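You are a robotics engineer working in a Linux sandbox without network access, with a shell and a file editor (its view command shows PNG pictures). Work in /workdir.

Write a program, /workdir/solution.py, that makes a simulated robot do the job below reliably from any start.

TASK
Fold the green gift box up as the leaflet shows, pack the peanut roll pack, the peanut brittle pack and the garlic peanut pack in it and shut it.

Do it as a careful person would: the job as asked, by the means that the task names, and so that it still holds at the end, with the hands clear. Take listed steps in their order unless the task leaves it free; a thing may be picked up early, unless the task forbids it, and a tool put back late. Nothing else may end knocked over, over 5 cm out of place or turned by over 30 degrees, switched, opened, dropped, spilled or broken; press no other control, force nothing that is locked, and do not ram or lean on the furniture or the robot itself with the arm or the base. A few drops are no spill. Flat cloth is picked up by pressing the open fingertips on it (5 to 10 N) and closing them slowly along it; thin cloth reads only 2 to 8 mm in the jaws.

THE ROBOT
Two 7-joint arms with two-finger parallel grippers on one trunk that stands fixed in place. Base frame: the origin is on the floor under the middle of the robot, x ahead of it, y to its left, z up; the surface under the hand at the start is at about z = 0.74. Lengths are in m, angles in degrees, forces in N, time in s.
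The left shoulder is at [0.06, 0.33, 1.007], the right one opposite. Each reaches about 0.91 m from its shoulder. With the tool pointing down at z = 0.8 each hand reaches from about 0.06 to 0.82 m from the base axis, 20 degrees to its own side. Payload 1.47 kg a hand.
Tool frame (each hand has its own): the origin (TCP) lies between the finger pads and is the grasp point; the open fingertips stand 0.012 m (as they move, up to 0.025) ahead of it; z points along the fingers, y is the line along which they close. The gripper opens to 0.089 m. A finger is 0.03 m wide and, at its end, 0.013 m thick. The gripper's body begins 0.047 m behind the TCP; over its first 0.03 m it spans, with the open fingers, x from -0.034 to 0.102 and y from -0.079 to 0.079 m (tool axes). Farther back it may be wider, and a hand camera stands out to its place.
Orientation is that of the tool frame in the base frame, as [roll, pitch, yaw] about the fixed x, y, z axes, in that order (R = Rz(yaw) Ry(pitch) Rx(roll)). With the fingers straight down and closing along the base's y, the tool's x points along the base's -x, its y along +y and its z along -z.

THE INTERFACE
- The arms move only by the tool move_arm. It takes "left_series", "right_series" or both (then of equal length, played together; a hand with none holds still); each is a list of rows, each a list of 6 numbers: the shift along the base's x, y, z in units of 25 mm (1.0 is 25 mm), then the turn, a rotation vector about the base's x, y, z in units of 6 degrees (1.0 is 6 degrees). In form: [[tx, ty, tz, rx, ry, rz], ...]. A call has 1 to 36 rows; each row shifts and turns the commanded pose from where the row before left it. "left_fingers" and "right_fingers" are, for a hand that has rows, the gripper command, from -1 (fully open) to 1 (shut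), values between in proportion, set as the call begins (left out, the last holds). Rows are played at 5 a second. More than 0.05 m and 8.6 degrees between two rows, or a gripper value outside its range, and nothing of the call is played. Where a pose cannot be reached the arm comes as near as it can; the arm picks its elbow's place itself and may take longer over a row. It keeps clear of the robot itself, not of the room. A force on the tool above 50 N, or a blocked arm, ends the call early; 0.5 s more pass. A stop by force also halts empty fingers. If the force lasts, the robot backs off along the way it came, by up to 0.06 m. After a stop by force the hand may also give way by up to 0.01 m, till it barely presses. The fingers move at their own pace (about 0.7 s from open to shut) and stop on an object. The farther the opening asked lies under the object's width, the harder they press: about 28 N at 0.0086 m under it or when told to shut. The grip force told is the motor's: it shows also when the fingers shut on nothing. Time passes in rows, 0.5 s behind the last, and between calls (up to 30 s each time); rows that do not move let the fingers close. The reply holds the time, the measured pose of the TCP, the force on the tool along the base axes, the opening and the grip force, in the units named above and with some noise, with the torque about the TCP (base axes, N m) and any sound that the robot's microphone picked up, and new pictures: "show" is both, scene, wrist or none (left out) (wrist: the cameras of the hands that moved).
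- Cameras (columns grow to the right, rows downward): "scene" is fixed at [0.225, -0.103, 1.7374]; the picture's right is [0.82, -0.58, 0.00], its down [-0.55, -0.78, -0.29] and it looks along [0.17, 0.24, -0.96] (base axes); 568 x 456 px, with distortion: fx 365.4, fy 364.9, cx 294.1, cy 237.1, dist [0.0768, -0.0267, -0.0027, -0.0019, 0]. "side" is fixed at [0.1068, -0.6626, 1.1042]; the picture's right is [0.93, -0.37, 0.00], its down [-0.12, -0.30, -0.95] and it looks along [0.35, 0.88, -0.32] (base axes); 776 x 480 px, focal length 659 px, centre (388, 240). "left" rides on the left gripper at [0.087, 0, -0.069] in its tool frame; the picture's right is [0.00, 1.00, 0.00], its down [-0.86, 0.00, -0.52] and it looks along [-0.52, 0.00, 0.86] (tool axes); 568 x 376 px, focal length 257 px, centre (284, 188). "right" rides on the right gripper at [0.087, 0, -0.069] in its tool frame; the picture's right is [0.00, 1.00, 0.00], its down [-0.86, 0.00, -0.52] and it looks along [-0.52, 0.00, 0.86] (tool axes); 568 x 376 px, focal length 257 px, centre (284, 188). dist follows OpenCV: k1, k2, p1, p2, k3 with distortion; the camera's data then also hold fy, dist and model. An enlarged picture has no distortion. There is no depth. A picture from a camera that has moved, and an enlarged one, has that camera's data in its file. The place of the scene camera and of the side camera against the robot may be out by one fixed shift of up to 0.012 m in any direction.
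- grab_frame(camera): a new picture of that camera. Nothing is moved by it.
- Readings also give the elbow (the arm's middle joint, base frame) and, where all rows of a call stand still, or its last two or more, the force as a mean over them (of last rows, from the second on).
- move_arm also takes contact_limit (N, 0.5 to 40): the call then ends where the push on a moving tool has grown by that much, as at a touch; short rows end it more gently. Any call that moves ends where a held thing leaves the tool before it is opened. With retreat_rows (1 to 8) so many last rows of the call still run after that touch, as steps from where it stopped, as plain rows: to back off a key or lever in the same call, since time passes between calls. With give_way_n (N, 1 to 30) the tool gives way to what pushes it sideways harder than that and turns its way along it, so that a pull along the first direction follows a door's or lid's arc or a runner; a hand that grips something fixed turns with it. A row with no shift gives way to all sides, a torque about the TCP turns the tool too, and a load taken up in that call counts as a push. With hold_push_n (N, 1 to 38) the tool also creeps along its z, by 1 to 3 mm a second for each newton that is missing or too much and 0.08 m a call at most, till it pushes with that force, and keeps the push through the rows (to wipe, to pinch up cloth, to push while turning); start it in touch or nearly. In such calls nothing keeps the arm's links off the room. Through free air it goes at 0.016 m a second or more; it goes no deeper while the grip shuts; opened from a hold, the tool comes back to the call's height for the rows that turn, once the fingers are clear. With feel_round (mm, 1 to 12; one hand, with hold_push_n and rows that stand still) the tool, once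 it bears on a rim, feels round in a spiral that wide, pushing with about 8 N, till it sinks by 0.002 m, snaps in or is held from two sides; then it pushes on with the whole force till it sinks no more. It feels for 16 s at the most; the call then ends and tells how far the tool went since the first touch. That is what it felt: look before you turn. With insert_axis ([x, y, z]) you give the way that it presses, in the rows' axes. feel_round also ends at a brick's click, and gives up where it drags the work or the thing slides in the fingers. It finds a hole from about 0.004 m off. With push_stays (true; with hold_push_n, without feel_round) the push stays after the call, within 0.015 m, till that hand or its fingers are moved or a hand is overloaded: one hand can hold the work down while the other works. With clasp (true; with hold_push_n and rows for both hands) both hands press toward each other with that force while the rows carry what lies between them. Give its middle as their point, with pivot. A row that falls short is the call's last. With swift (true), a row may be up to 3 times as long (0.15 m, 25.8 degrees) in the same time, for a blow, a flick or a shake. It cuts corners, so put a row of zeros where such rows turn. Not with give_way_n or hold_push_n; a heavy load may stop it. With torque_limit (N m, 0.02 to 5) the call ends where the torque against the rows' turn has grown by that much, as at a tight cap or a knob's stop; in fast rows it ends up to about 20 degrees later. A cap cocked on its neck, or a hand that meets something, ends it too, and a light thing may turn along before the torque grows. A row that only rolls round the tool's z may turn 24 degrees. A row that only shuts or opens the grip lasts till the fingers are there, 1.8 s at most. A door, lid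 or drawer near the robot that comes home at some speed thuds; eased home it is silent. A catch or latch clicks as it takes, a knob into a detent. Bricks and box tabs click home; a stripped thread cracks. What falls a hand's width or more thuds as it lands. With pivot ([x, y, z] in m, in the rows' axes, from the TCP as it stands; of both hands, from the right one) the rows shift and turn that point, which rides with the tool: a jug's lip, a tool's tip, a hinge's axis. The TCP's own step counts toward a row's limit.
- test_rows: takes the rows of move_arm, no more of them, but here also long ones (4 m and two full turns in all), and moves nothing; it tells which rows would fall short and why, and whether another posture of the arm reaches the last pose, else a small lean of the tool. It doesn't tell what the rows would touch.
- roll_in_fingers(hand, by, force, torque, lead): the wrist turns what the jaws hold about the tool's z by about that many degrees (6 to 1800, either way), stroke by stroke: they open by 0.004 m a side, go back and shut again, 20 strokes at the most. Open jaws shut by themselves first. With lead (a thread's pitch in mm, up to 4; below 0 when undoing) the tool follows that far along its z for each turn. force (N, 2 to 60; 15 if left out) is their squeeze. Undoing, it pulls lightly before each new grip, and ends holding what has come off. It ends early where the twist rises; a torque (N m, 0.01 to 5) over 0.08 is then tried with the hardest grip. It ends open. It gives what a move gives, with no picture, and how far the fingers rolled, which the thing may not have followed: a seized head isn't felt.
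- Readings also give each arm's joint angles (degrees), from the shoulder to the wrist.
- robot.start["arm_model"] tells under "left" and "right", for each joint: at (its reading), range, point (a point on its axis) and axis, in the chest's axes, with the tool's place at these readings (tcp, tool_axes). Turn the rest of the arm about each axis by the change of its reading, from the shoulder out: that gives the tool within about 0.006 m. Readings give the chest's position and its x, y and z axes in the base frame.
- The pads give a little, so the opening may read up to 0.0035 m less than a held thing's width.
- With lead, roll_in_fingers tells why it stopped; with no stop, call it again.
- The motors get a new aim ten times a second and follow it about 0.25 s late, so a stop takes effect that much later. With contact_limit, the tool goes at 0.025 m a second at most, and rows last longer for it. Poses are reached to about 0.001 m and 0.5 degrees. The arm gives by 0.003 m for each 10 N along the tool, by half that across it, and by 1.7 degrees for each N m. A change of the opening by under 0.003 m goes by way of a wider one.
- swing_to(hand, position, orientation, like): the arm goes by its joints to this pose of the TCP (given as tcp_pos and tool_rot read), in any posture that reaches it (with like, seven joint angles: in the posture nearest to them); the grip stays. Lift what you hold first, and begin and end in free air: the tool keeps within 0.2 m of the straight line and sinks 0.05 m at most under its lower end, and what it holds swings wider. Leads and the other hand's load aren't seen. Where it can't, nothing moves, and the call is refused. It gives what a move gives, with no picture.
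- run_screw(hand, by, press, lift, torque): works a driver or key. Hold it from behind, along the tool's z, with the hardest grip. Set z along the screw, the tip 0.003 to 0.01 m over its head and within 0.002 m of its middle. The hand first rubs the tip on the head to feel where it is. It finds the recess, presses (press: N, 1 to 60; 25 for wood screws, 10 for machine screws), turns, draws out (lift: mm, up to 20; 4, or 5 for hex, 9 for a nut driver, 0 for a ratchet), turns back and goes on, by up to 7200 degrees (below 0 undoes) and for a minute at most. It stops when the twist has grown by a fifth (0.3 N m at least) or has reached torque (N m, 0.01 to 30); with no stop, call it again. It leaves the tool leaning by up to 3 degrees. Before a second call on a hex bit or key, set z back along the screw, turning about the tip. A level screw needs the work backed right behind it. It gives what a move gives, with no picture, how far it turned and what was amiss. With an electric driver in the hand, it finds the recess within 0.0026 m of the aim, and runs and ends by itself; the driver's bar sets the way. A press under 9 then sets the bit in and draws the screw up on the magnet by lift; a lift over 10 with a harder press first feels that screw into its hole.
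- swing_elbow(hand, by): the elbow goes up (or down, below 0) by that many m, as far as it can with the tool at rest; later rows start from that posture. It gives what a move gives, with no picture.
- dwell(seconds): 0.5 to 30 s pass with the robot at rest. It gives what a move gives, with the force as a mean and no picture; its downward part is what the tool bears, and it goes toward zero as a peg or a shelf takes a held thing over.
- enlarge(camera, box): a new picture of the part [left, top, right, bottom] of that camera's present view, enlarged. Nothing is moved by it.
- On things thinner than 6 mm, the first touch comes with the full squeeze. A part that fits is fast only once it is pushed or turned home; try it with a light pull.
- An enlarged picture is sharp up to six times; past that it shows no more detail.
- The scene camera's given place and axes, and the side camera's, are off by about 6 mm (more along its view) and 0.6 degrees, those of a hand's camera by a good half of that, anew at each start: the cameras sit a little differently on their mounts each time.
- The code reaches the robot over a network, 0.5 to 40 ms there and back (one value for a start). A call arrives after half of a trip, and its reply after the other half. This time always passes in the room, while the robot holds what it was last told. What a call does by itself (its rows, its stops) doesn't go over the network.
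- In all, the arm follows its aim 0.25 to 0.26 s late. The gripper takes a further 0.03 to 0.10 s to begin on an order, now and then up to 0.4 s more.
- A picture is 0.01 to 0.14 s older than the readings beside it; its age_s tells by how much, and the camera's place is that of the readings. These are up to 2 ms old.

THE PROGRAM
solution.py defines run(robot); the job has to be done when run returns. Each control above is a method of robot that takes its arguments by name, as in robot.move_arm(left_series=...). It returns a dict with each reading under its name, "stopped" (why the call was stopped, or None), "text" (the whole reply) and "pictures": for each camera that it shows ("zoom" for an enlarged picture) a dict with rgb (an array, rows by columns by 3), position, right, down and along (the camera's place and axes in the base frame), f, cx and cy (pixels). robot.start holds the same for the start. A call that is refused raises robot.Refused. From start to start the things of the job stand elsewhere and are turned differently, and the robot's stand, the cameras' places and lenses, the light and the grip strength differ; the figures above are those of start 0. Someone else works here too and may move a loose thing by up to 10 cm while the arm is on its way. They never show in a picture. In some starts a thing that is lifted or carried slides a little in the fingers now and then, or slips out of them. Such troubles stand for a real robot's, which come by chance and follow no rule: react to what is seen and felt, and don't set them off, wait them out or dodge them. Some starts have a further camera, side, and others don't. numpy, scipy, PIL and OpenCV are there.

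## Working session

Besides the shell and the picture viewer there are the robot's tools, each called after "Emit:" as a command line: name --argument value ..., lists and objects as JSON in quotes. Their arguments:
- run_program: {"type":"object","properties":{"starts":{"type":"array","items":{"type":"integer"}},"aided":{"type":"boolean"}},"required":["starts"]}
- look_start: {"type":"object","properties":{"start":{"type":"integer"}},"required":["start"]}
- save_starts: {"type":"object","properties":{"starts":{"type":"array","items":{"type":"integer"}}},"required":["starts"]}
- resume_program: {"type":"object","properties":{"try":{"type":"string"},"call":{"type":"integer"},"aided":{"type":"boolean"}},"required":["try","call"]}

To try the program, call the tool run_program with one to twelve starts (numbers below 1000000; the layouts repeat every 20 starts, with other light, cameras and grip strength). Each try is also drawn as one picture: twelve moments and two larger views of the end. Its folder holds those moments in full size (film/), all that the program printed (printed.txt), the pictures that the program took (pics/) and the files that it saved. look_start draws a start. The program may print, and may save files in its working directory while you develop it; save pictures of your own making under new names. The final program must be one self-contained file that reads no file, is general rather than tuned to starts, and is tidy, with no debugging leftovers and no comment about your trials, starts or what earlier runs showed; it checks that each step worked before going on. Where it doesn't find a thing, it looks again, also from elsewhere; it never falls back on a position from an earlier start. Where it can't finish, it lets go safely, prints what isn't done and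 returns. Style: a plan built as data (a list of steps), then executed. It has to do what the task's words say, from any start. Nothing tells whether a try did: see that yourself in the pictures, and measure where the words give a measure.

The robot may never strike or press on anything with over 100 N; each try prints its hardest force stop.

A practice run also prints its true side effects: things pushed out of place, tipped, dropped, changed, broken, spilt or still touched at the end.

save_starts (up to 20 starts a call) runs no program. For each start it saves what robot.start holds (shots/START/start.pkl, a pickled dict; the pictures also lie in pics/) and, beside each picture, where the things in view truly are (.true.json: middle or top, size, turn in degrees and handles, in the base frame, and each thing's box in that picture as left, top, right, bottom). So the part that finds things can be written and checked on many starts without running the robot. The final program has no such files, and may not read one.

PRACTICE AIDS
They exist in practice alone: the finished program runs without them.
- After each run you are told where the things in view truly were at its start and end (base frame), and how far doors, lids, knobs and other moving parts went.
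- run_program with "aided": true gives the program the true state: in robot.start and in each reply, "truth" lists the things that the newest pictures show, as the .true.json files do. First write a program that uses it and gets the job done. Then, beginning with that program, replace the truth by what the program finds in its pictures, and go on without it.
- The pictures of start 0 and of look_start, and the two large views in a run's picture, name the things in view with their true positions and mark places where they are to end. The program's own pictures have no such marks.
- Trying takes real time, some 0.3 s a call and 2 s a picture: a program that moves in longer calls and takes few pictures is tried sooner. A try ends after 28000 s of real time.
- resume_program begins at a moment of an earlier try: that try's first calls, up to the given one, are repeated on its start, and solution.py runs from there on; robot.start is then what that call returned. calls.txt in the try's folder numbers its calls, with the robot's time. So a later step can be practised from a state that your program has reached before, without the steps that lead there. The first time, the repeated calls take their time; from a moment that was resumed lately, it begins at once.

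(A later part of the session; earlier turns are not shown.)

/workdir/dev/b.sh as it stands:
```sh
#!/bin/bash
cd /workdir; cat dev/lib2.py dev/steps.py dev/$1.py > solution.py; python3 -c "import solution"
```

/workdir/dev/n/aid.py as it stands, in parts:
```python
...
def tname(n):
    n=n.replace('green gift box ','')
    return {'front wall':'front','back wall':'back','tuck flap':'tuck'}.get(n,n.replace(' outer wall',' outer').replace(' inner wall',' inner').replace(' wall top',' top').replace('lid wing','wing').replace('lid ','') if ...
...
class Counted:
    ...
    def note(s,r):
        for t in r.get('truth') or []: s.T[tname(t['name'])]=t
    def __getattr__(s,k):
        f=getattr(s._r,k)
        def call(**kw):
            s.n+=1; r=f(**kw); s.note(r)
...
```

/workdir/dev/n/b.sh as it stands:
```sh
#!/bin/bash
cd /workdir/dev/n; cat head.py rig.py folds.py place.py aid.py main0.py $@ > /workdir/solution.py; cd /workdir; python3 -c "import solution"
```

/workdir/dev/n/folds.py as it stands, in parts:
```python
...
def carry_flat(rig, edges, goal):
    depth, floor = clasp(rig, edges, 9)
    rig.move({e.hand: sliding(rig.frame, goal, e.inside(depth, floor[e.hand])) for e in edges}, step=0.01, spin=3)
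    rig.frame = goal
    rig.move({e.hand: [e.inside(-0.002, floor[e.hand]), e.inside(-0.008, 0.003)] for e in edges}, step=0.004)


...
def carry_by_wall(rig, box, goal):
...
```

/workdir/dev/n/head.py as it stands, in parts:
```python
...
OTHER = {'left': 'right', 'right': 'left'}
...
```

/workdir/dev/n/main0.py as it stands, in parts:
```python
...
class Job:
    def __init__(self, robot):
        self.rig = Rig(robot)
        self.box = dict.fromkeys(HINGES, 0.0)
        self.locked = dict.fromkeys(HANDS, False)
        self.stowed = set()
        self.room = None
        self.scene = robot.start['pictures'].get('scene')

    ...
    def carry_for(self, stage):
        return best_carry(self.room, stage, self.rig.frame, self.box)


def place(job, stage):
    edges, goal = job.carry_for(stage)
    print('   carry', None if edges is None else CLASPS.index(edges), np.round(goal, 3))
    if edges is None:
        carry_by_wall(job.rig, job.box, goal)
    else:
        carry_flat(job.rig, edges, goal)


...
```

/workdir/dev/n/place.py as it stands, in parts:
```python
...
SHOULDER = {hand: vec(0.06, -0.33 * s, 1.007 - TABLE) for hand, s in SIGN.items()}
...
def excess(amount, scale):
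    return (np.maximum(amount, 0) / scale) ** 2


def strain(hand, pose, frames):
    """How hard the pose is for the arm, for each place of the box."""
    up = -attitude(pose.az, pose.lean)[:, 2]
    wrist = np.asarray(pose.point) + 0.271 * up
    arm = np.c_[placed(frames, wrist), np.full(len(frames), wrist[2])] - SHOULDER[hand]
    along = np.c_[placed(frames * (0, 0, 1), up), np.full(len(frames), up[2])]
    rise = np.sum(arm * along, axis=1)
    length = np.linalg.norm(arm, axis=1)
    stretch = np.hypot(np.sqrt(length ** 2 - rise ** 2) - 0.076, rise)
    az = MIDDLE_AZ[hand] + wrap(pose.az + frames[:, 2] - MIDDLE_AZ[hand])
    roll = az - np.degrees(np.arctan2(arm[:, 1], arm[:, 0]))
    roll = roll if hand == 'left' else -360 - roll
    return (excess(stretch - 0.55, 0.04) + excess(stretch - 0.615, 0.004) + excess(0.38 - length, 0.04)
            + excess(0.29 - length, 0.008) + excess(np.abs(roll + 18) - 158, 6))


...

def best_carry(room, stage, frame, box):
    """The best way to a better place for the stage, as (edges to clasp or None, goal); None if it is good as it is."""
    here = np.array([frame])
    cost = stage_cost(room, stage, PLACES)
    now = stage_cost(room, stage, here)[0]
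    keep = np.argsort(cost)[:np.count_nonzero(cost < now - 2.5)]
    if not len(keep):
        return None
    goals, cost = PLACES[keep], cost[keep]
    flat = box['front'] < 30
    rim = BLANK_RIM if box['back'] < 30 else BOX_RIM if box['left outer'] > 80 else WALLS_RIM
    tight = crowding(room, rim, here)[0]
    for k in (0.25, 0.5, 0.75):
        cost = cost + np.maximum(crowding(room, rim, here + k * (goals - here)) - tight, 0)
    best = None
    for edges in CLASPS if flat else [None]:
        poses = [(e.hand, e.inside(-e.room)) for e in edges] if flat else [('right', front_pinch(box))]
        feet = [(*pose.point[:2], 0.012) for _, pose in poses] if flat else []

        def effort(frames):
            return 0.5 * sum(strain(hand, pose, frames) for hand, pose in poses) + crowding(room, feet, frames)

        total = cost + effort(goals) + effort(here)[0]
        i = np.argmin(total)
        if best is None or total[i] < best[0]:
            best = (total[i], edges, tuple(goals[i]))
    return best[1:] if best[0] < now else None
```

Emit:
run_program --starts '[5,2,9]' --aided true

```text
start 5: the program crashed; ended at 14 s after 9 calls; force stops 0; side effects: none; picture: runs/043_start5/film.png
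truly, at the start (base frame, m): green gift box middle [0.468, 0.118, 0.741], turned -73.0 degrees; peanut roll pack middle [0.457, -0.369, 0.754], turned -22.0 degrees; green gift box inside top [0.472, 0.119, 0.742], turned -73.0 degrees; peanut brittle pack middle [0.491, -0.294, 0.754], turned -25.0 degrees; garlic peanut pack middle [0.524, -0.219, 0.754], turned -28.0 degrees; green gift box front wall middle [0.39, 0.095, 0.741], turned to 0.0 degrees (shut 90.0, open 0.0); green gift box left outer wall middle [0.433, 0.235, 0.741], turned to -0.0 degrees (shut 90.0, open 0.0); green gift box back wall middle [0.547, 0.141, 0.741], turned to -0.0 degrees (shut 90.0, open 0.0); green gift box left front ear middle [0.358, 0.205, 0.741], turned to -0.0 degrees (shut 90.0, open 0.0); green gift box left wall top middle [0.424, 0.265, 0.741], turned to 0.0 degrees (shut 90.0, open 0.0); green gift box left back ear middle [0.512, 0.251, 0.741], turned to 0.0 degrees (shut 90.0, open 0.0); green gift box right outer wall middle [0.503, 0.001, 0.741], turned to -0.0 degrees (shut 90.0, open 0.0); green gift box right front ear middle [0.423, -0.014, 0.741], turned to -0.0 degrees (shut 90.0, open 0.0); green gift box left inner wall middle [0.416, 0.294, 0.741], turned to 0.0 degrees (shut 90.0, open 0.0); snack tray middle [0.491, -0.294, 0.746], turned -24.0 degrees; green gift box right back ear middle [0.577, 0.031, 0.741], turned to 0.0 degrees (shut 90.0, open 0.0)
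truly, at the end (base frame, m): green gift box middle [0.468, 0.118, 0.741], turned -73.0 degrees; peanut roll pack middle [0.457, -0.369, 0.754], turned -22.0 degrees; green gift box inside top [0.472, 0.119, 0.742], turned -73.0 degrees; peanut brittle pack middle [0.491, -0.294, 0.754], turned -25.0 degrees; garlic peanut pack middle [0.524, -0.219, 0.754], turned -28.0 degrees; green gift box right wall top middle [0.511, -0.028, 0.741], turned to 0.0 degrees (shut 90.0, open 0.0); green gift box right outer wall middle [0.503, 0.001, 0.741], turned to -0.0 degrees (shut 90.0, open 0.0); green gift box right front ear middle [0.423, -0.014, 0.741], turned to -0.0 degrees (shut 90.0, open 0.0); green gift box right inner wall middle [0.52, -0.057, 0.741], turned to 0.0 degrees (shut 90.0, open 0.0); green gift box left inner wall middle [0.416, 0.294, 0.741], turned to 0.0 degrees (shut 90.0, open 0.0); green gift box left wall top middle [0.424, 0.265, 0.741], turned to 0.0 degrees (shut 90.0, open 0.0); green gift box left back ear middle [0.512, 0.251, 0.741], turned to 0.0 degrees (shut 90.0, open 0.0); green gift box left outer wall middle [0.433, 0.235, 0.741], turned to -0.0 degrees (shut 90.0, open 0.0); green gift box right back ear middle [0.577, 0.031, 0.741], turned to 0.0 degrees (shut 90.0, open 0.0); green gift box left lid wing middle [0.595, 0.267, 0.741], turned to 0.0 degrees (shut 90.0, open 0.0); green gift box front wall middle [0.39, 0.095, 0.741], turned to 0.0 degrees (shut 90.0, open 0.0)
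truly, parts that move: green gift box front wall turns from 90 (shut) to 0 (open) degrees: 0 at the start, 0 to 0 on the way, 0 at the end; green gift box left outer wall turns from 90 (shut) to 0 (open) degrees: -0 at the start, -0 to -0 on the way, -0 at the end; green gift box back wall turns from 90 (shut) to 0 (open) degrees: -0 at the start, -0 to -0 on the way, -0 at the end; green gift box left front ear turns from 90 (shut) to 0 (open) degrees: -0 at the start, -0 to -0 on the way, -0 at the end; green gift box left wall top turns from 90 (shut) to 0 (open) degrees: 0 at the start, 0 to 0 on the way, 0 at the end; green gift box left back ear turns from 90 (shut) to 0 (open) degrees: 0 at the start, 0 to 0 on the way, 0 at the end; green gift box right outer wall turns from 90 (shut) to 0 (open) degrees: -0 at the start, -0 to -0 on the way, -0 at the end; green gift box right front ear turns from 90 (shut) to 0 (open) degrees: -0 at the start, -0 to -0 on the way, -0 at the end
Traceback (most recent call last):
  File "solution.py", line 1012, in run
    job.survey()
    ~~~~~~~~~~^^
  File "solution.py", line 929, in survey
    self.true_room()
    ~~~~~~~~~~~~~~^^
  File "solution.py", line 933, in true_room
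    t = self.rig.robot.T['snack tray']; tray = (*t['centre'][:2], t['yaw']); s = START % 20
        ~~~~~~~~~~~~~~~~^^^^^^^^^^^^^^
KeyError: 'snack tray'

start 2: the program ran to its end; ended at 95 s after 54 calls; force stops 0; side effects: none; picture: runs/043_start2/film.png
truly, at the start (base frame, m): green gift box middle [0.407, 0.302, 0.741], turned -94.0 degrees; peanut roll pack middle [0.55, -0.041, 0.754], turned 136.0 degrees; green gift box inside top [0.411, 0.302, 0.742], turned -94.0 degrees; peanut brittle pack middle [0.492, -0.099, 0.754], turned 133.0 degrees; garlic peanut pack middle [0.433, -0.156, 0.754], turned 130.0 degrees; snack tray middle [0.492, -0.099, 0.746], turned 134.0 degrees; green gift box right inner wall middle [0.393, 0.119, 0.741], turned to 0.0 degrees (shut 90.0, open 0.0); green gift box right outer wall middle [0.397, 0.18, 0.741], turned to -0.0 degrees (shut 90.0, open 0.0); green gift box right front ear middle [0.318, 0.194, 0.741], turned to -0.0 degrees (shut 90.0, open 0.0); green gift box right wall top middle [0.395, 0.15, 0.741], turned to 0.0 degrees (shut 90.0, open 0.0); green gift box front wall middle [0.325, 0.308, 0.741], turned to 0.0 degrees (shut 90.0, open 0.0); green gift box right back ear middle [0.478, 0.182, 0.741], turned to 0.0 degrees (shut 90.0, open 0.0); green gift box back wall middle [0.489, 0.296, 0.741], turned to -0.0 degrees (shut 90.0, open 0.0); large pastry sheet middle [0.744, -0.17, 0.756]; green gift box right lid wing middle [0.562, 0.183, 0.741], turned to 0.0 degrees (shut 90.0, open 0.0); green gift box lid middle [0.569, 0.289, 0.741], turned to -0.0 degrees (shut 90.0, open 0.0)
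truly, at the end (base frame, m): green gift box middle [0.407, 0.302, 0.741], turned -94.0 degrees; peanut roll pack middle [0.55, -0.041, 0.754], turned 136.0 degrees; green gift box inside top [0.411, 0.302, 0.742], turned -94.0 degrees; peanut brittle pack middle [0.492, -0.099, 0.754], turned 133.0 degrees; garlic peanut pack middle [0.433, -0.156, 0.754], turned 130.0 degrees; green gift box front wall middle [0.325, 0.308, 0.741], turned to 0.0 degrees (shut 90.0, open 0.0); green gift box left front ear middle [0.335, 0.422, 0.741], turned to -0.0 degrees (shut 90.0, open 0.0); green gift box left outer wall middle [0.416, 0.424, 0.741], turned to -0.0 degrees (shut 90.0, open 0.0); green gift box left wall top middle [0.418, 0.454, 0.741], turned to 0.0 degrees (shut 90.0, open 0.0); green gift box right inner wall middle [0.393, 0.119, 0.741], turned to 0.0 degrees (shut 90.0, open 0.0); green gift box back wall middle [0.489, 0.296, 0.741], turned to -0.0 degrees (shut 90.0, open 0.0); green gift box left inner wall middle [0.421, 0.484, 0.741], turned to 0.0 degrees (shut 90.0, open 0.0); green gift box left back ear middle [0.496, 0.41, 0.741], turned to 0.0 degrees (shut 90.0, open 0.0); green gift box right front ear middle [0.318, 0.194, 0.741], turned to -0.0 degrees (shut 90.0, open 0.0); snack tray middle [0.492, -0.099, 0.746], turned 134.0 degrees; green gift box right wall top middle [0.395, 0.15, 0.741], turned to 0.0 degrees (shut 90.0, open 0.0)
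truly, parts that move: green gift box right inner wall turns from 90 (shut) to 0 (open) degrees: 0 at the start, 0 to 0 on the way, 0 at the end; green gift box right outer wall turns from 90 (shut) to 0 (open) degrees: -0 at the start, -0 to -0 on the way, -0 at the end; green gift box right front ear turns from 90 (shut) to 0 (open) degrees: -0 at the start, -0 to -0 on the way, -0 at the end; green gift box right wall top turns from 90 (shut) to 0 (open) degrees: 0 at the start, 0 to 0 on the way, 0 at the end; green gift box front wall turns from 90 (shut) to 0 (open) degrees: 0 at the start, 0 to 0 on the way, 0 at the end; green gift box right back ear turns from 90 (shut) to 0 (open) degrees: 0 at the start, 0 to 0 on the way, 0 at the end; green gift box back wall turns from 90 (shut) to 0 (open) degrees: -0 at the start, -0 to -0 on the way, -0 at the end; green gift box right lid wing turns from 90 (shut) to 0 (open) degrees: 0 at the start, 0 to 0 on the way, 0 at the end
0.2  -40.  ]
   !! 17 right hand out of reach, approached as far as the arm can: row 24 (row 24: the arm would meet the other arm; short by 0.011 m and 5.0 degrees)
  HALT place A a pose is out of reach [ 28. 293. 172.] [  39. -134.  173.] [0. 1. 1.] [ 0.  0. -0.] [ -26.   46.   54.   73.  -37.   77. -159.] [-78. -47. 127.  70.  38.  80.  50.]
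 > 18 halt  | off -0.1 -0.0 yaw 0.3 | F [0 1 1] [0 0 0]
 > 23 place A  | off 0.0 0.0 yaw 0.0 | F [0 0 1] [0 1 1]
   carry 0 [  0.44   0.2  -40.  ]
   !! 24 stopped in row 25 (left hand): the arm was blocked (arm near the other arm); the commanded pose is now the measured one
  HALT place A stopped in row 25 (left hand): the arm was blocked (arm near the other arm); the commanded pose is now the measured one [ 27. 292. 172.] [  29. -137.  170.] [-1.  0. -0.] [ 1. -1. -0.] [ -27.   46.   55.   73.  -38.   77. -158.] [-80. -49. 128.  66.  39.  82.  56.]
 > 25 halt  | off -0.0 0.1 yaw 0.1 | F [-1  0  0] [ 1 -1  0]
 > 30 place A  | off 0.0 0.0 yaw 0.0 | F [0 0 1] [0 0 1]
   !! 31 right hand out of reach, approached as far as the arm can: row 26 (row 26: the arm would meet the other arm; short by 0.009 m and 0.0 degrees)
  HALT front a pose is out of reach [ 28. 292. 117.] [  29. -136.  126.] [-1.  0.  0.] [ 0.  1. -0.] [ -27.   48.   51.   79.  -38.   69. -157.] [-94. -43. 156.  72.  19.  70.  66.]
 > 32 halt  | off -0.0 0.1 yaw 0.1 | F [-1  0  0] [0 1 0]
   reset left [-137.   58.  141.  143.  -22.   77. -149.]
 > 39 front  | off 0.0 0.0 yaw 0.0 | F [0 0 0] [ 0 -1  0]
   !! 40 right hand out of reach, approached as far as the arm can: row 24 (row 24: the arm would meet the other arm; short by 0.011 m and 5.0 degrees)
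  HALT front a pose is out of reach [ 26. 294. 171.] [  36. -134.  173.] [-1. -0. -0.] [ 1. -0.  0.] [ -28.   47.   56.   73.  -39.   77. -158.] [-87. -42. 143.  70.  26.  77.  56.]
 > 41 halt  | off -0.1 -0.0 yaw 0.3 | F [-1  0  0] [1 0 0]
 > 46 front  | off 0.0 0.0 yaw 0.0 | F [ 0 -1  0] [0 0 0]
   !! 47 right hand out of reach, approached as far as the arm can: row 24 (row 24: the arm would meet the other arm; short by 0.007 m and 4.0 degrees)
  HALT front a pose is out of reach [ 29. 292. 170.] [  35. -137.  174.] [ 0. -1.  1.] [0. 1. 0.] [ -25.   44.   50.   74.  -34.   75. -160.] [-88. -41. 145.  70.  24.  76.  60.]
 > 48 halt  | off -0.1 -0.0 yaw 0.3 | F [ 0 -1  1] [0 1 0]
   reset left [-138.   58.  141.  143.  -22.   76. -149.]
 > 54 front  | off 0.0 0.0 yaw 0.0 | F [0 0 0] [0 0 0]
GIVE UP front 54

start 9: the program crashed; ended at 13 s after 9 calls; force stops 0; side effects: none; picture: runs/043_start9/film.png
truly, at the start (base frame, m): green gift box middle [0.54, 0.117, 0.741], turned -52.0 degrees; peanut roll pack middle [0.665, -0.211, 0.754], turned -173.0 degrees; green gift box inside top [0.543, 0.12, 0.742], turned -52.0 degrees; peanut brittle pack middle [0.672, -0.293, 0.754], turned -176.0 degrees; garlic peanut pack middle [0.678, -0.374, 0.754], turned -179.0 degrees; green gift box front wall middle [0.476, 0.067, 0.741], turned to 0.0 degrees (shut 90.0, open 0.0); green gift box left front ear middle [0.406, 0.157, 0.741], turned to -0.0 degrees (shut 90.0, open 0.0); green gift box left outer wall middle [0.464, 0.213, 0.741], turned to -0.0 degrees (shut 90.0, open 0.0); green gift box right front ear middle [0.548, -0.022, 0.741], turned to -0.0 degrees (shut 90.0, open 0.0); green gift box left wall top middle [0.445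, 0.237, 0.741], turned to 0.0 degrees (shut 90.0, open 0.0); green gift box back wall middle [0.604, 0.168, 0.741], turned to -0.0 degrees (shut 90.0, open 0.0); green gift box right outer wall middle [0.615, 0.022, 0.741], turned to -0.0 degrees (shut 90.0, open 0.0); green gift box left inner wall middle [0.426, 0.261, 0.741], turned to 0.0 degrees (shut 90.0, open 0.0); green gift box left back ear middle [0.532, 0.257, 0.741], turned to 0.0 degrees (shut 90.0, open 0.0); green gift box right wall top middle [0.635, -0.002, 0.741], turned to 0.0 degrees (shut 90.0, open 0.0); green gift box right back ear middle [0.674, 0.078, 0.741], turned to 0.0 degrees (shut 90.0, open 0.0)
truly, at the end (base frame, m): green gift box middle [0.54, 0.117, 0.741], turned -52.0 degrees; peanut roll pack middle [0.665, -0.211, 0.754], turned -173.0 degrees; green gift box inside top [0.543, 0.12, 0.742], turned -52.0 degrees; peanut brittle pack middle [0.672, -0.293, 0.754], turned -176.0 degrees; garlic peanut pack middle [0.678, -0.374, 0.754], turned -179.0 degrees; green gift box left inner wall middle [0.426, 0.261, 0.741], turned to 0.0 degrees (shut 90.0, open 0.0); green gift box right front ear middle [0.548, -0.022, 0.741], turned to -0.0 degrees (shut 90.0, open 0.0); green gift box left wall top middle [0.445, 0.237, 0.741], turned to 0.0 degrees (shut 90.0, open 0.0); green gift box left back ear middle [0.532, 0.257, 0.741], turned to 0.0 degrees (shut 90.0, open 0.0); green gift box left outer wall middle [0.464, 0.213, 0.741], turned to -0.0 degrees (shut 90.0, open 0.0); green gift box front wall middle [0.476, 0.067, 0.741], turned to 0.0 degrees (shut 90.0, open 0.0); green gift box left lid wing middle [0.602, 0.303, 0.741], turned to 0.0 degrees (shut 90.0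, open 0.0); green gift box right outer wall middle [0.615, 0.022, 0.741], turned to -0.0 degrees (shut 90.0, open 0.0); green gift box right wall top middle [0.635, -0.002, 0.741], turned to 0.0 degrees (shut 90.0, open 0.0); green gift box left front ear middle [0.406, 0.157, 0.741], turned to -0.0 degrees (shut 90.0, open 0.0); green gift box right inner wall middle [0.653, -0.026, 0.741], turned to 0.0 degrees (shut 90.0, open 0.0)
truly, parts that move: green gift box front wall turns from 90 (shut) to 0 (open) degrees: 0 at the start, 0 to 0 on the way, 0 at the end; green gift box left front ear turns from 90 (shut) to 0 (open) degrees: -0 at the start, -0 to -0 on the way, -0 at the end; green gift box left outer wall turns from 90 (shut) to 0 (open) degrees: -0 at the start, -0 to -0 on the way, -0 at the end; green gift box right front ear turns from 90 (shut) to 0 (open) degrees: -0 at the start, -0 to -0 on the way, -0 at the end; green gift box left wall top turns from 90 (shut) to 0 (open) degrees: 0 at the start, 0 to 0 on the way, 0 at the end; green gift box back wall turns from 90 (shut) to 0 (open) degrees: -0 at the start, -0 to -0 on the way, -0 at the end; green gift box right outer wall turns from 90 (shut) to 0 (open) degrees: -0 at the start, -0 to -0 on the way, -0 at the end; green gift box left inner wall turns from 90 (shut) to 0 (open) degrees: 0 at the start, 0 to 0 on the way, 0 at the end
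Traceback (most recent call last):
  File "solution.py", line 1012, in run
    job.survey()
    ~~~~~~~~~~^^
  File "solution.py", line 929, in survey
    self.true_room()
    ~~~~~~~~~~~~~~^^
  File "solution.py", line 933, in true_room
    t = self.rig.robot.T['snack tray']; tray = (*t['centre'][:2], t['yaw']); s = START % 20
        ~~~~~~~~~~~~~~~~^^^^^^^^^^^^^^
KeyError: 'snack tray'
```

```bash
cd /workdir; head -30 runs/043_start2/printed.txt | cut -c1-260; cat runs/043_start2/calls.txt | head -20 | cut -c1-200; ls runs/043_start2 runs/043_start2/pics | head -60; cat dev/mont.py
```

```text
   carry 0 [  0.44   0.2  -40.  ]
   !! 10 left hand out of reach, approached as far as the arm can: row 24 (row 24: the arm would meet the other arm; short by 0.005 m and 4.0 degrees) | right hand out of reach, approached as far as the arm ca
  HALT place A a pose is out of reach [ 27. 289. 172.] [  37. -131.  172.] [ 1. -1. -0.] [ 1.  0. -0.] [ -33.   54.   70.   74.  -51.   83. -149.] [-78. -49. 125.  68.  40.  82.  55.]
 > 11 halt  | off -0.1 -0.1 yaw 0.2 | F [ 1 -1  0] [1 0 0]
 > 16 place A  | off 0.0 -0.1 yaw -0.1 | F [0 0 0] [ 0  0 -1]
   carry 0 [  0.44   0.2  -40.  ]
   !! 17 right hand out of reach, approached as far as the arm can: row 24 (row 24: the arm would meet the other arm; short by 0.011 m and 5.0 degrees)
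  HALT place A a pose is out of reach [ 28. 293. 172.] [  39. -134.  173.] [0. 1. 1.] [ 0.  0. -0.] [ -26.   46.   54.   73.  -37.   77. -159.] [-78. -47. 127.  70.  38.  80.  50.]
 > 18 halt  | off -0.1 -0.0 yaw 0.3 | F [0 1 1] [0 0 0]
 > 23 place A  | off 0.0 0.0 yaw 0.0 | F [0 0 1] [0 1 1]
   carry 0 [  0.44   0.2  -40.  ]
   !! 24 stopped in row 25 (left hand): the arm was blocked (arm near the other arm); the commanded pose is now the measured one
  HALT place A stopped in row 25 (left hand): the arm was blocked (arm near the other arm); the commanded pose is now the measured one [ 27. 292. 172.] [  29. -137.  170.] [-1.  0. -0.] [ 1. -1. -0.] [ -27.   46.   55.   73.  -38.   77. -158.] [-80. -49. 128. 
 > 25 halt  | off -0.0 0.1 yaw 0.1 | F [-1  0  0] [ 1 -1  0]
 > 30 place A  | off 0.0 0.0 yaw 0.0 | F [0 0 1] [0 0 1]
   !! 31 right hand out of reach, approached as far as the arm can: row 26 (row 26: the arm would meet the other arm; short by 0.009 m and 0.0 degrees)
  HALT front a pose is out of reach [ 28. 292. 117.] [  29. -136.  126.] [-1.  0.  0.] [ 0.  1. -0.] [ -27.   48.   51.   79.  -38.   69. -157.] [-94. -43. 156.  72.  19.  70.  66.]
 > 32 halt  | off -0.0 0.1 yaw 0.1 | F [-1  0  0] [0 1 0]
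   reset left [-137.   58.  141.  143.  -22.   77. -149.]
 > 39 front  | off 0.0 0.0 yaw 0.0 | F [0 0 0] [ 0 -1  0]
   !! 40 right hand out of reach, approached as far as the arm can: row 24 (row 24: the arm would meet the other arm; short by 0.011 m and 5.0 degrees)
  HALT front a pose is out of reach [ 26. 294. 171.] [  36. -134.  173.] [-1. -0. -0.] [ 1. -0.  0.] [ -28.   47.   56.   73.  -39.   77. -158.] [-87. -42. 143.  70.  26.  77.  56.]
 > 41 halt  | off -0.1 -0.0 yaw 0.3 | F [-1  0  0] [1 0 0]
 > 46 front  | off 0.0 0.0 yaw 0.0 | F [ 0 -1  0] [0 0 0]
   !! 47 right hand out of reach, approached as far as the arm can: row 24 (row 24: the arm would meet the other arm; short by 0.007 m and 4.0 degrees)
  HALT front a pose is out of reach [ 29. 292. 170.] [  35. -137.  174.] [ 0. -1.  1.] [0. 1. 0.] [ -25.   44.   50.   74.  -34.   75. -160.] [-88. -41. 145.  70.  24.  76.  60.]
 > 48 halt  | off -0.1 -0.0 yaw 0.3 | F [ 0 -1  1] [0 1 0]
   reset left [-138.   58.  141.  143.  -22.   76. -149.]
 > 54 front  | off 0.0 0.0 yaw 0.0 | F [0 0 0] [0 0 0]
GIVE UP front 54
1 4.7 s swing_to
2 7.8 s swing_to
3 7.8 s grab_frame
4 7.8 s grab_frame
5 7.9 s grab_frame
6 13.3 s move_arm
7 13.3 s grab_frame
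8 13.3 s grab_frame
9 13.4 s grab_frame
10 19.6 s move_arm
11 19.6 s enlarge
12 20.8 s move_arm
13 26.3 s move_arm
14 26.3 s grab_frame
15 26.4 s grab_frame
16 26.4 s enlarge
17 32.8 s move_arm
18 32.8 s enlarge
19 34.0 s move_arm
20 39.3 s move_arm
runs/043_start2:
calls.txt
film
film.png
k005_survey1.pkl
k009_survey2.pkl
k016_place_A.pkl
k023_place_A.pkl
k030_place_A.pkl
k039_front.pkl
k046_front.pkl
k054_front.pkl
p011_halt.jpg
p018_halt.jpg
p025_halt.jpg
p032_halt.jpg
p041_halt.jpg
p048_halt.jpg
pics
printed.txt
solution.py

runs/043_start2/pics:
000_left.json
000_left.png
000_right.json
000_right.png
000_scene.json
000_scene.png
000_side.json
000_side.png
004_left.json
004_left.png
005_right.json
005_right.png
006_scene.json
006_scene.png
009_left.json
009_left.png
010_right.json
010_right.png
011_scene.json
011_scene.png
014_zoom.json
014_zoom.png
018_left.json
018_left.png
019_right.json
019_right.png
020_zoom.json
020_zoom.png
023_zoom.json
023_zoom.png
027_left.json
027_left.png
028_right.json
028_right.png
029_zoom.json
029_zoom.png
032_zoom.json
import sys,glob
from PIL import Image, ImageDraw
# mont.py out cols width files...
out,cols,w=sys.argv[1],int(sys.argv[2]),int(sys.argv[3]); fs=sys.argv[4:]
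ims=[Image.open(f).convert('RGB') for f in fs]
ims=[i.resize((w,int(i.size[1]*w/i.size[0]))) for i in ims]
h=max(i.size[1] for i in ims)
W=Image.new('RGB',(w*cols,h*((len(ims)+cols-1)//cols)))
for k,(i,f) in enumerate(zip(ims,fs)):
    d=ImageDraw.Draw(i); t=f.split('/')[-1][:-4]; d.rectangle([0,0,7*len(t),12],fill='black'); d.text((2,0),t,fill='yellow'); W.paste(i,((k%cols)*w,(k//cols)*h))
W.save(out)
```

```bash
cd /workdir; python3 dev/mont.py v/m.png 3 520 runs/043_start2/pics/00[45]_*.png runs/043_start2/pics/006_scene.png runs/043_start2/pics/009_left.png runs/043_start2/pics/010_right.png runs/043_start2/pics/018_left.png runs/043_start2/pics/019_right.png runs/043_start2/pics/020_zoom.png runs/043_start9/pics/005_right.png
```

```text
(no output)
```

View /workdir/v/m.png

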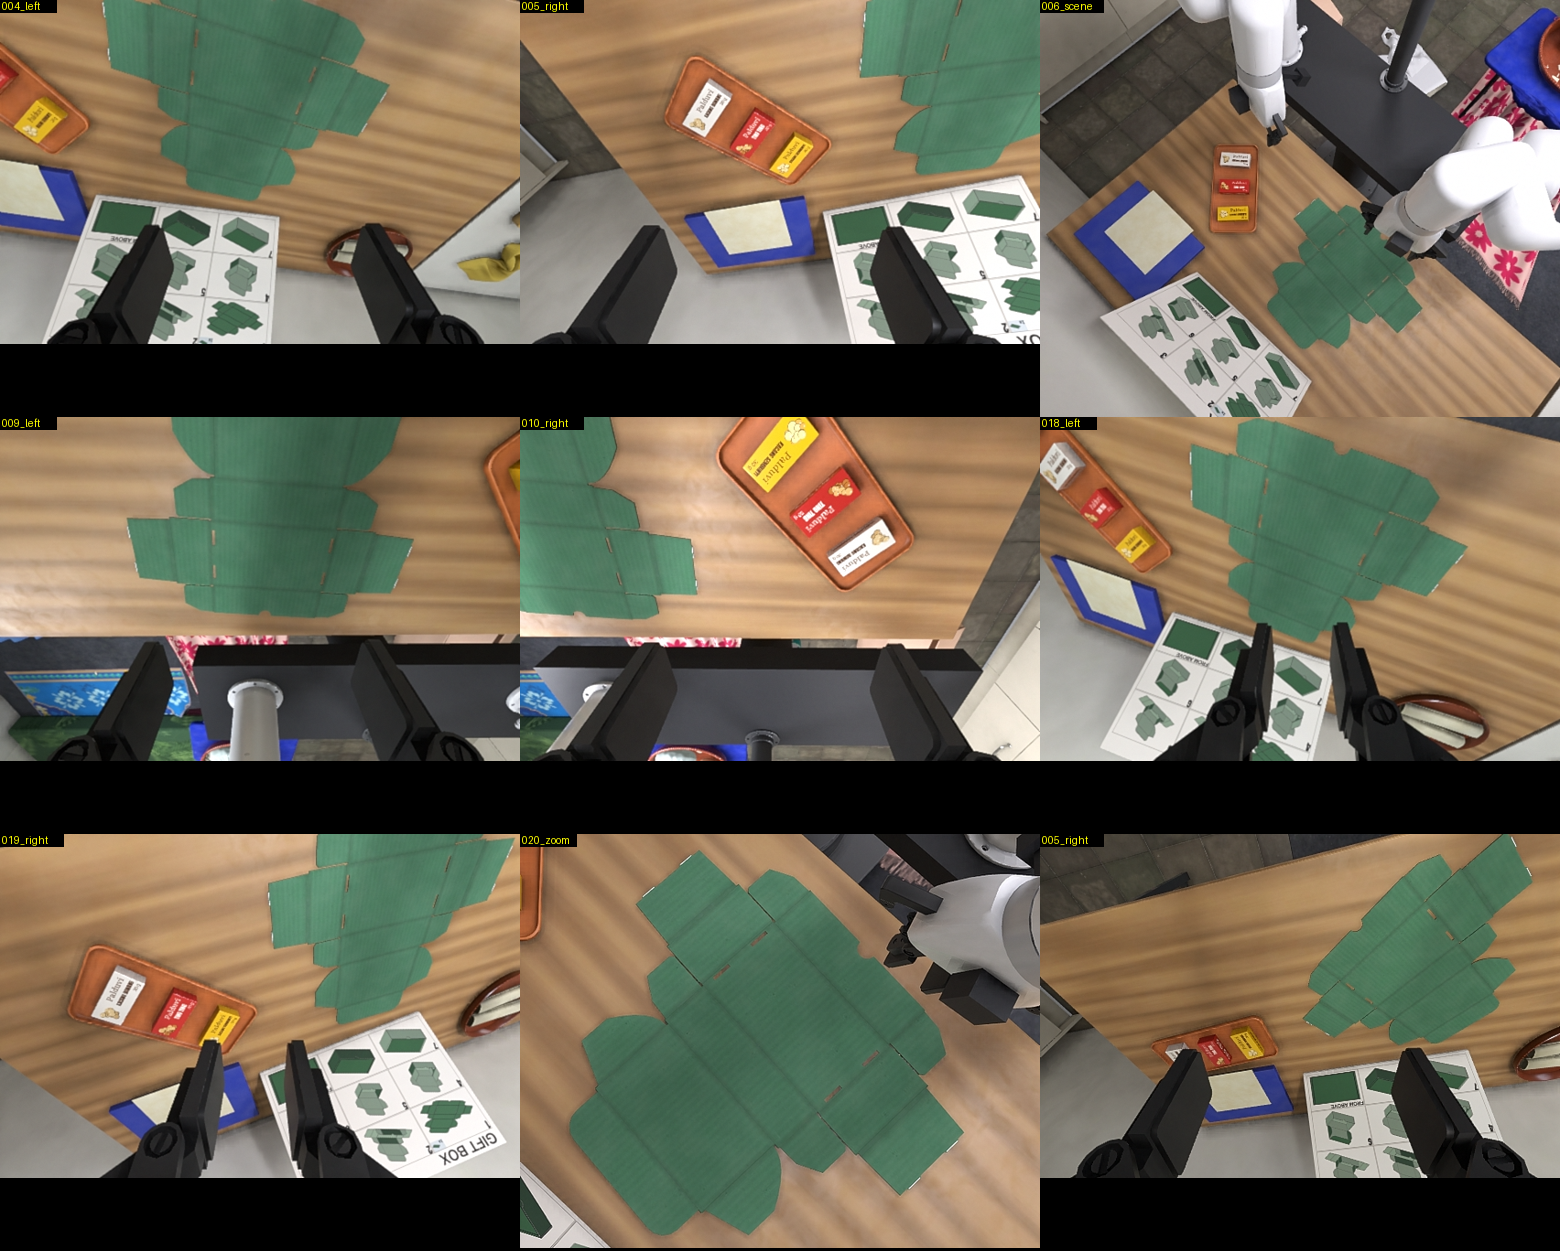

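```bash
cd /workdir/dev/n; python3 - <<'E'
import re
p=open('place.py').read()
p=p.replace("""    return (excess(stretch - 0.55, 0.04)""","""    across = np.linalg.norm(arm + SHOULDER[hand] - SHOULDER[OTHER[hand]], axis=1)
    return (excess(0.42 - across, 0.02) + excess(stretch - 0.55, 0.04)""")
p=p.replace("def best_carry(room, stage, frame, box):","def best_carry(room, stage, frame, box, failed=()):")
p=p.replace("        total = cost + effort(goals) + effort(here)[0]\n","        total = cost + effort(goals) + effort(here)[0] + 30 * failed.count(edges)\n")
open('place.py','w').write(p)
m=open('main0.py').read()
m=m.replace("t = self.rig.robot.T['snack tray'];","t = self.rig.robot.tray;")
m=m.replace("self.rig.frame, self.box)\n","self.rig.frame, self.box, self.failed)\n")
m=m.replace("        self.room = None\n","        self.room, self.failed = None, []\n")
m=m.replace("""    if edges is None:
        carry_by_wall(job.rig, job.box, goal)
    else:
        carry_flat(job.rig, edges, goal)
""","""    job.failed.append(edges)
    if edges is None:
        carry_by_wall(job.rig, job.box, goal)
    else:
        carry_flat(job.rig, edges, goal)
    job.failed.pop()
""")
open('main0.py','w').write(m)
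a=open('aid.py').read()
a=a.replace("        for t in r.get('truth') or []: s.T[tname(t['name'])]=t\n","        for t in r.get('truth') or []:\n            s.T[tname(t['name'])]=t\n            if t['name']=='snack tray': s.tray=t\n")
open('aid.py','w').write(a)
E
cat plantest.py; ./b.sh; cd /workdir; python3 dev/n/plantest.py 2>&1 | cut -c1-200
```

```text
import json,glob
src=''.join(open('/workdir/dev/n/%s.py'%n).read() for n in ('head','rig','folds','place'))
exec(src)
EDGE=[.255,.20,.24,.18,.305,.295,.26,.19,.35,.355,.205,.23,.21,.205,.235,.235,.255,.25,.295,.255]
BOARD=[.01,-.04,-.05,-.13,-.23,-.15,-.09,.06,-.17,-.17,-.14,-.23,-.04,-.24,-.01,-.21,-.13,-.04,-.14,.05]
TR={16:(.48,-.29,-96),17:(.46,-.08,-5),19:(.48,-.1,-19),4:(.46,-.26,90),9:(.68,-.28,0),13:(.44,-.31,105),18:(.52,-.14,80)}
def true_room(s,tray):
    X,Y=np.meshgrid(MAP_ORIGIN[0]+MAP_CELL*np.arange(MAP_SHAPE[0]),MAP_ORIGIN[1]+MAP_CELL*np.arange(MAP_SHAPE[1]),indexing='ij')
    e=EDGE[s]; free=(X>e)&(X<e+.465)&~((X>e+.42)&(Y<BOARD[s]))
    u=(X-tray[0])*cos(tray[2])+(Y-tray[1])*sin(tray[2]); v=-(X-tray[0])*sin(tray[2])+(Y-tray[1])*cos(tray[2])
    free&=~((abs(u)<.065)&(abs(v)<.135))
    return (ndimage.distance_transform_edt(free)-ndimage.distance_transform_edt(~free))*MAP_CELL
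if __name__=='__main__':
  import time
  for s in range(20):
    T={}
    for f in glob.glob(f'/workdir/shots/{s}/pics/*.true.json'):
        for t in json.load(open(f))['things']: T[t['name']]=t
    b=T['green gift box']; tr=T.get('snack tray'); tray=(*tr['centre'][:2],tr['yaw']) if tr else TR[s]
    room=true_room(s,tray); fr=(*b['centre'][:2],b['yaw']); out='%2d (%.2f %.2f %4.0f)'%(s,*fr); t0=time.time()
    for st,box in ((WALLS_STAGE,{'front':0,'back':0,'left outer':0}),(SIDES_STAGE,{'front':76,'back':76,'left outer':0}),(LID_STAGE,{'front':85,'back':85,'left outer':90})):
        out+=' |'
        for k in range(3):
            r=best_carry(room,st,fr,box)
            if r is None: break
            fr=r[1]; out+=' %s(%.2f %.2f %4.0f)'%('w' if r[0] is None else CLASPS.index(r[0]),*fr)
        H=np.array([fr]); out+=' c%.1f/%.1f r%.1f'%(stage_cost(room,st,H)[0],stage_cost(room,st,PLACES).min(),crowding(room,st.rim,H)[0])
    print(out,'%.1fs'%(time.time()-t0))
 0 (0.47 0.22   19) | 0(0.48 0.15  -40) 0(0.45 0.17  -45) c1.6/1.6 r0.0 | w(0.53 0.07  -85) c5.6/5.6 r0.0 | w(0.52 0.08  -85) c12.4/12.4 r2.9 2.0s
 1 (0.33 0.21 -109) | 2(0.40 0.12  -45) c3.6/2.9 r0.2 | w(0.51 0.12  -80) c9.9/9.9 r0.3 | w(0.48 0.08  -75) c9.7/9.7 r0.0 1.7s
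 2 (0.41 0.30  -94) | 2(0.42 0.21  -50) 0(0.44 0.24  -45) 0(0.45 0.19  -40) c4.2/4.2 r0.0 | w(0.48 0.27  -85) c79.6/63.3 r0.0 | w(0.52 0.11  -80) c19.5/19.5 r4.8 1.7s
 3 (0.40 0.20  -76) | 2(0.41 0.12  -35) c4.7/4.2 r0.0 | w(0.49 0.04  -85) c5.1/5.1 r0.0 | w(0.48 0.01  -85) c2.9/2.9 r0.6 1.6s
 4 (0.46 0.09 -110) | 2(0.46 0.09  -60) c1.2/1.0 r0.4 | w(0.52 0.06  -85) c5.4/5.4 r0.3 | w(0.52 0.00  -90) c1.4/1.4 r0.0 1.4s
 5 (0.47 0.12  -73) | 2(0.45 0.09  -60) c0.9/0.8 r0.4 | w(0.53 0.09  -85) c6.6/6.6 r0.0 | w(0.52 0.00  -90) c1.4/1.4 r0.0 1.2s
 6 (0.43 0.17  -49) | 0(0.46 0.11  -45) c0.3/0.3 r0.0 | w(0.53 0.04  -85) c5.0/5.0 r0.0 | w(0.53 0.00  -90) c1.4/1.4 r0.0 1.3s
 7 (0.41 0.18  -23) | 0(0.42 0.15  -35) c4.0/4.0 r0.0 | w(0.48 0.19  -85) c34.8/26.7 r3.9 | w(0.44 0.05  -80) c14.8/14.8 r1.3 1.5s
 8 (0.56 0.14  -26) | 3(0.54 0.06  -45) 3(0.52 0.15  -55) c8.7/8.6 r0.7 | w(0.50 0.01  -90) c4.3/4.3 r0.0 | c2.5/1.4 r0.0 1.5s
 9 (0.54 0.12  -52) | 3(0.51 0.17  -60) c14.5/14.1 r5.9 | w(0.49 0.00  -90) c4.4/4.4 r0.0 | w(0.53 0.01  -90) c1.5/1.5 r0.0 1.4s
10 (0.40 0.12  -27) | 0(0.42 0.13  -40) c2.2/2.2 r0.0 | w(0.51 0.07  -85) c5.7/5.7 r0.0 | w(0.50 0.01  -85) c1.8/1.8 r0.0 1.7s
11 (0.38 0.04  -56) | 0(0.43 0.12  -45) c0.9/0.9 r0.0 | w(0.52 0.05  -85) c4.8/4.8 r0.0 | c3.7/1.4 r0.0 1.4s
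12 (0.44 0.21   27) | 0(0.44 0.12  -35) c2.6/2.2 r0.0 | w(0.51 0.19  -80) c18.9/17.3 r0.0 | w(0.49 0.08  -75) c8.6/8.6 r0.0 1.8s
13 (0.38 -0.01 -121) | 2(0.39 0.11  -50) c4.5/2.2 r0.4 | w(0.51 0.05  -85) c4.8/4.8 r0.0 | w(0.52 0.00  -90) c1.4/1.4 r0.0 2.2s
14 (0.39 0.30  -46) | 0(0.45 0.16  -40) c2.4/2.4 r0.0 | w(0.55 0.19  -85) c23.3/22.9 r1.0 | w(0.51 0.12  -80) c22.1/22.1 r2.7 2.2s
15 (0.42 0.14  -35) | 0(0.43 0.12  -45) c0.9/0.9 r0.0 | w(0.50 0.03  -85) c4.6/4.6 r0.0 | c2.5/1.4 r0.0 1.6s
16 (0.37 0.06  -79) | 2(0.44 0.10  -50) c0.6/0.3 r0.4 | w(0.51 0.04  -85) c4.6/4.6 r0.0 | c2.9/1.4 r0.0 2.0s
17 (0.36 0.29  -78) | 1(0.46 0.23  -45) 0(0.45 0.23  -45) c10.3/10.3 r0.1 | w(0.56 0.21  -85) c114.4/88.2 r33.9 | w(0.49 0.17  -90) c83.8/83.8 r5.3 2.2s
18 (0.44 0.18 -114) | 2(0.46 0.15  -55) c1.5/0.8 r0.6 | w(0.54 0.18  -85) c17.7/17.0 r0.0 | w(0.53 0.06  -85) c5.0/5.0 r0.0 1.9s
19 (0.45 0.22  -35) | 0(0.45 0.21  -45) c6.3/6.3 r0.1 | w(0.49 0.26  -80) c81.6/81.6 r18.0 | w(0.44 0.12  -70) c40.1/40.1 r0.4 2.3s
```

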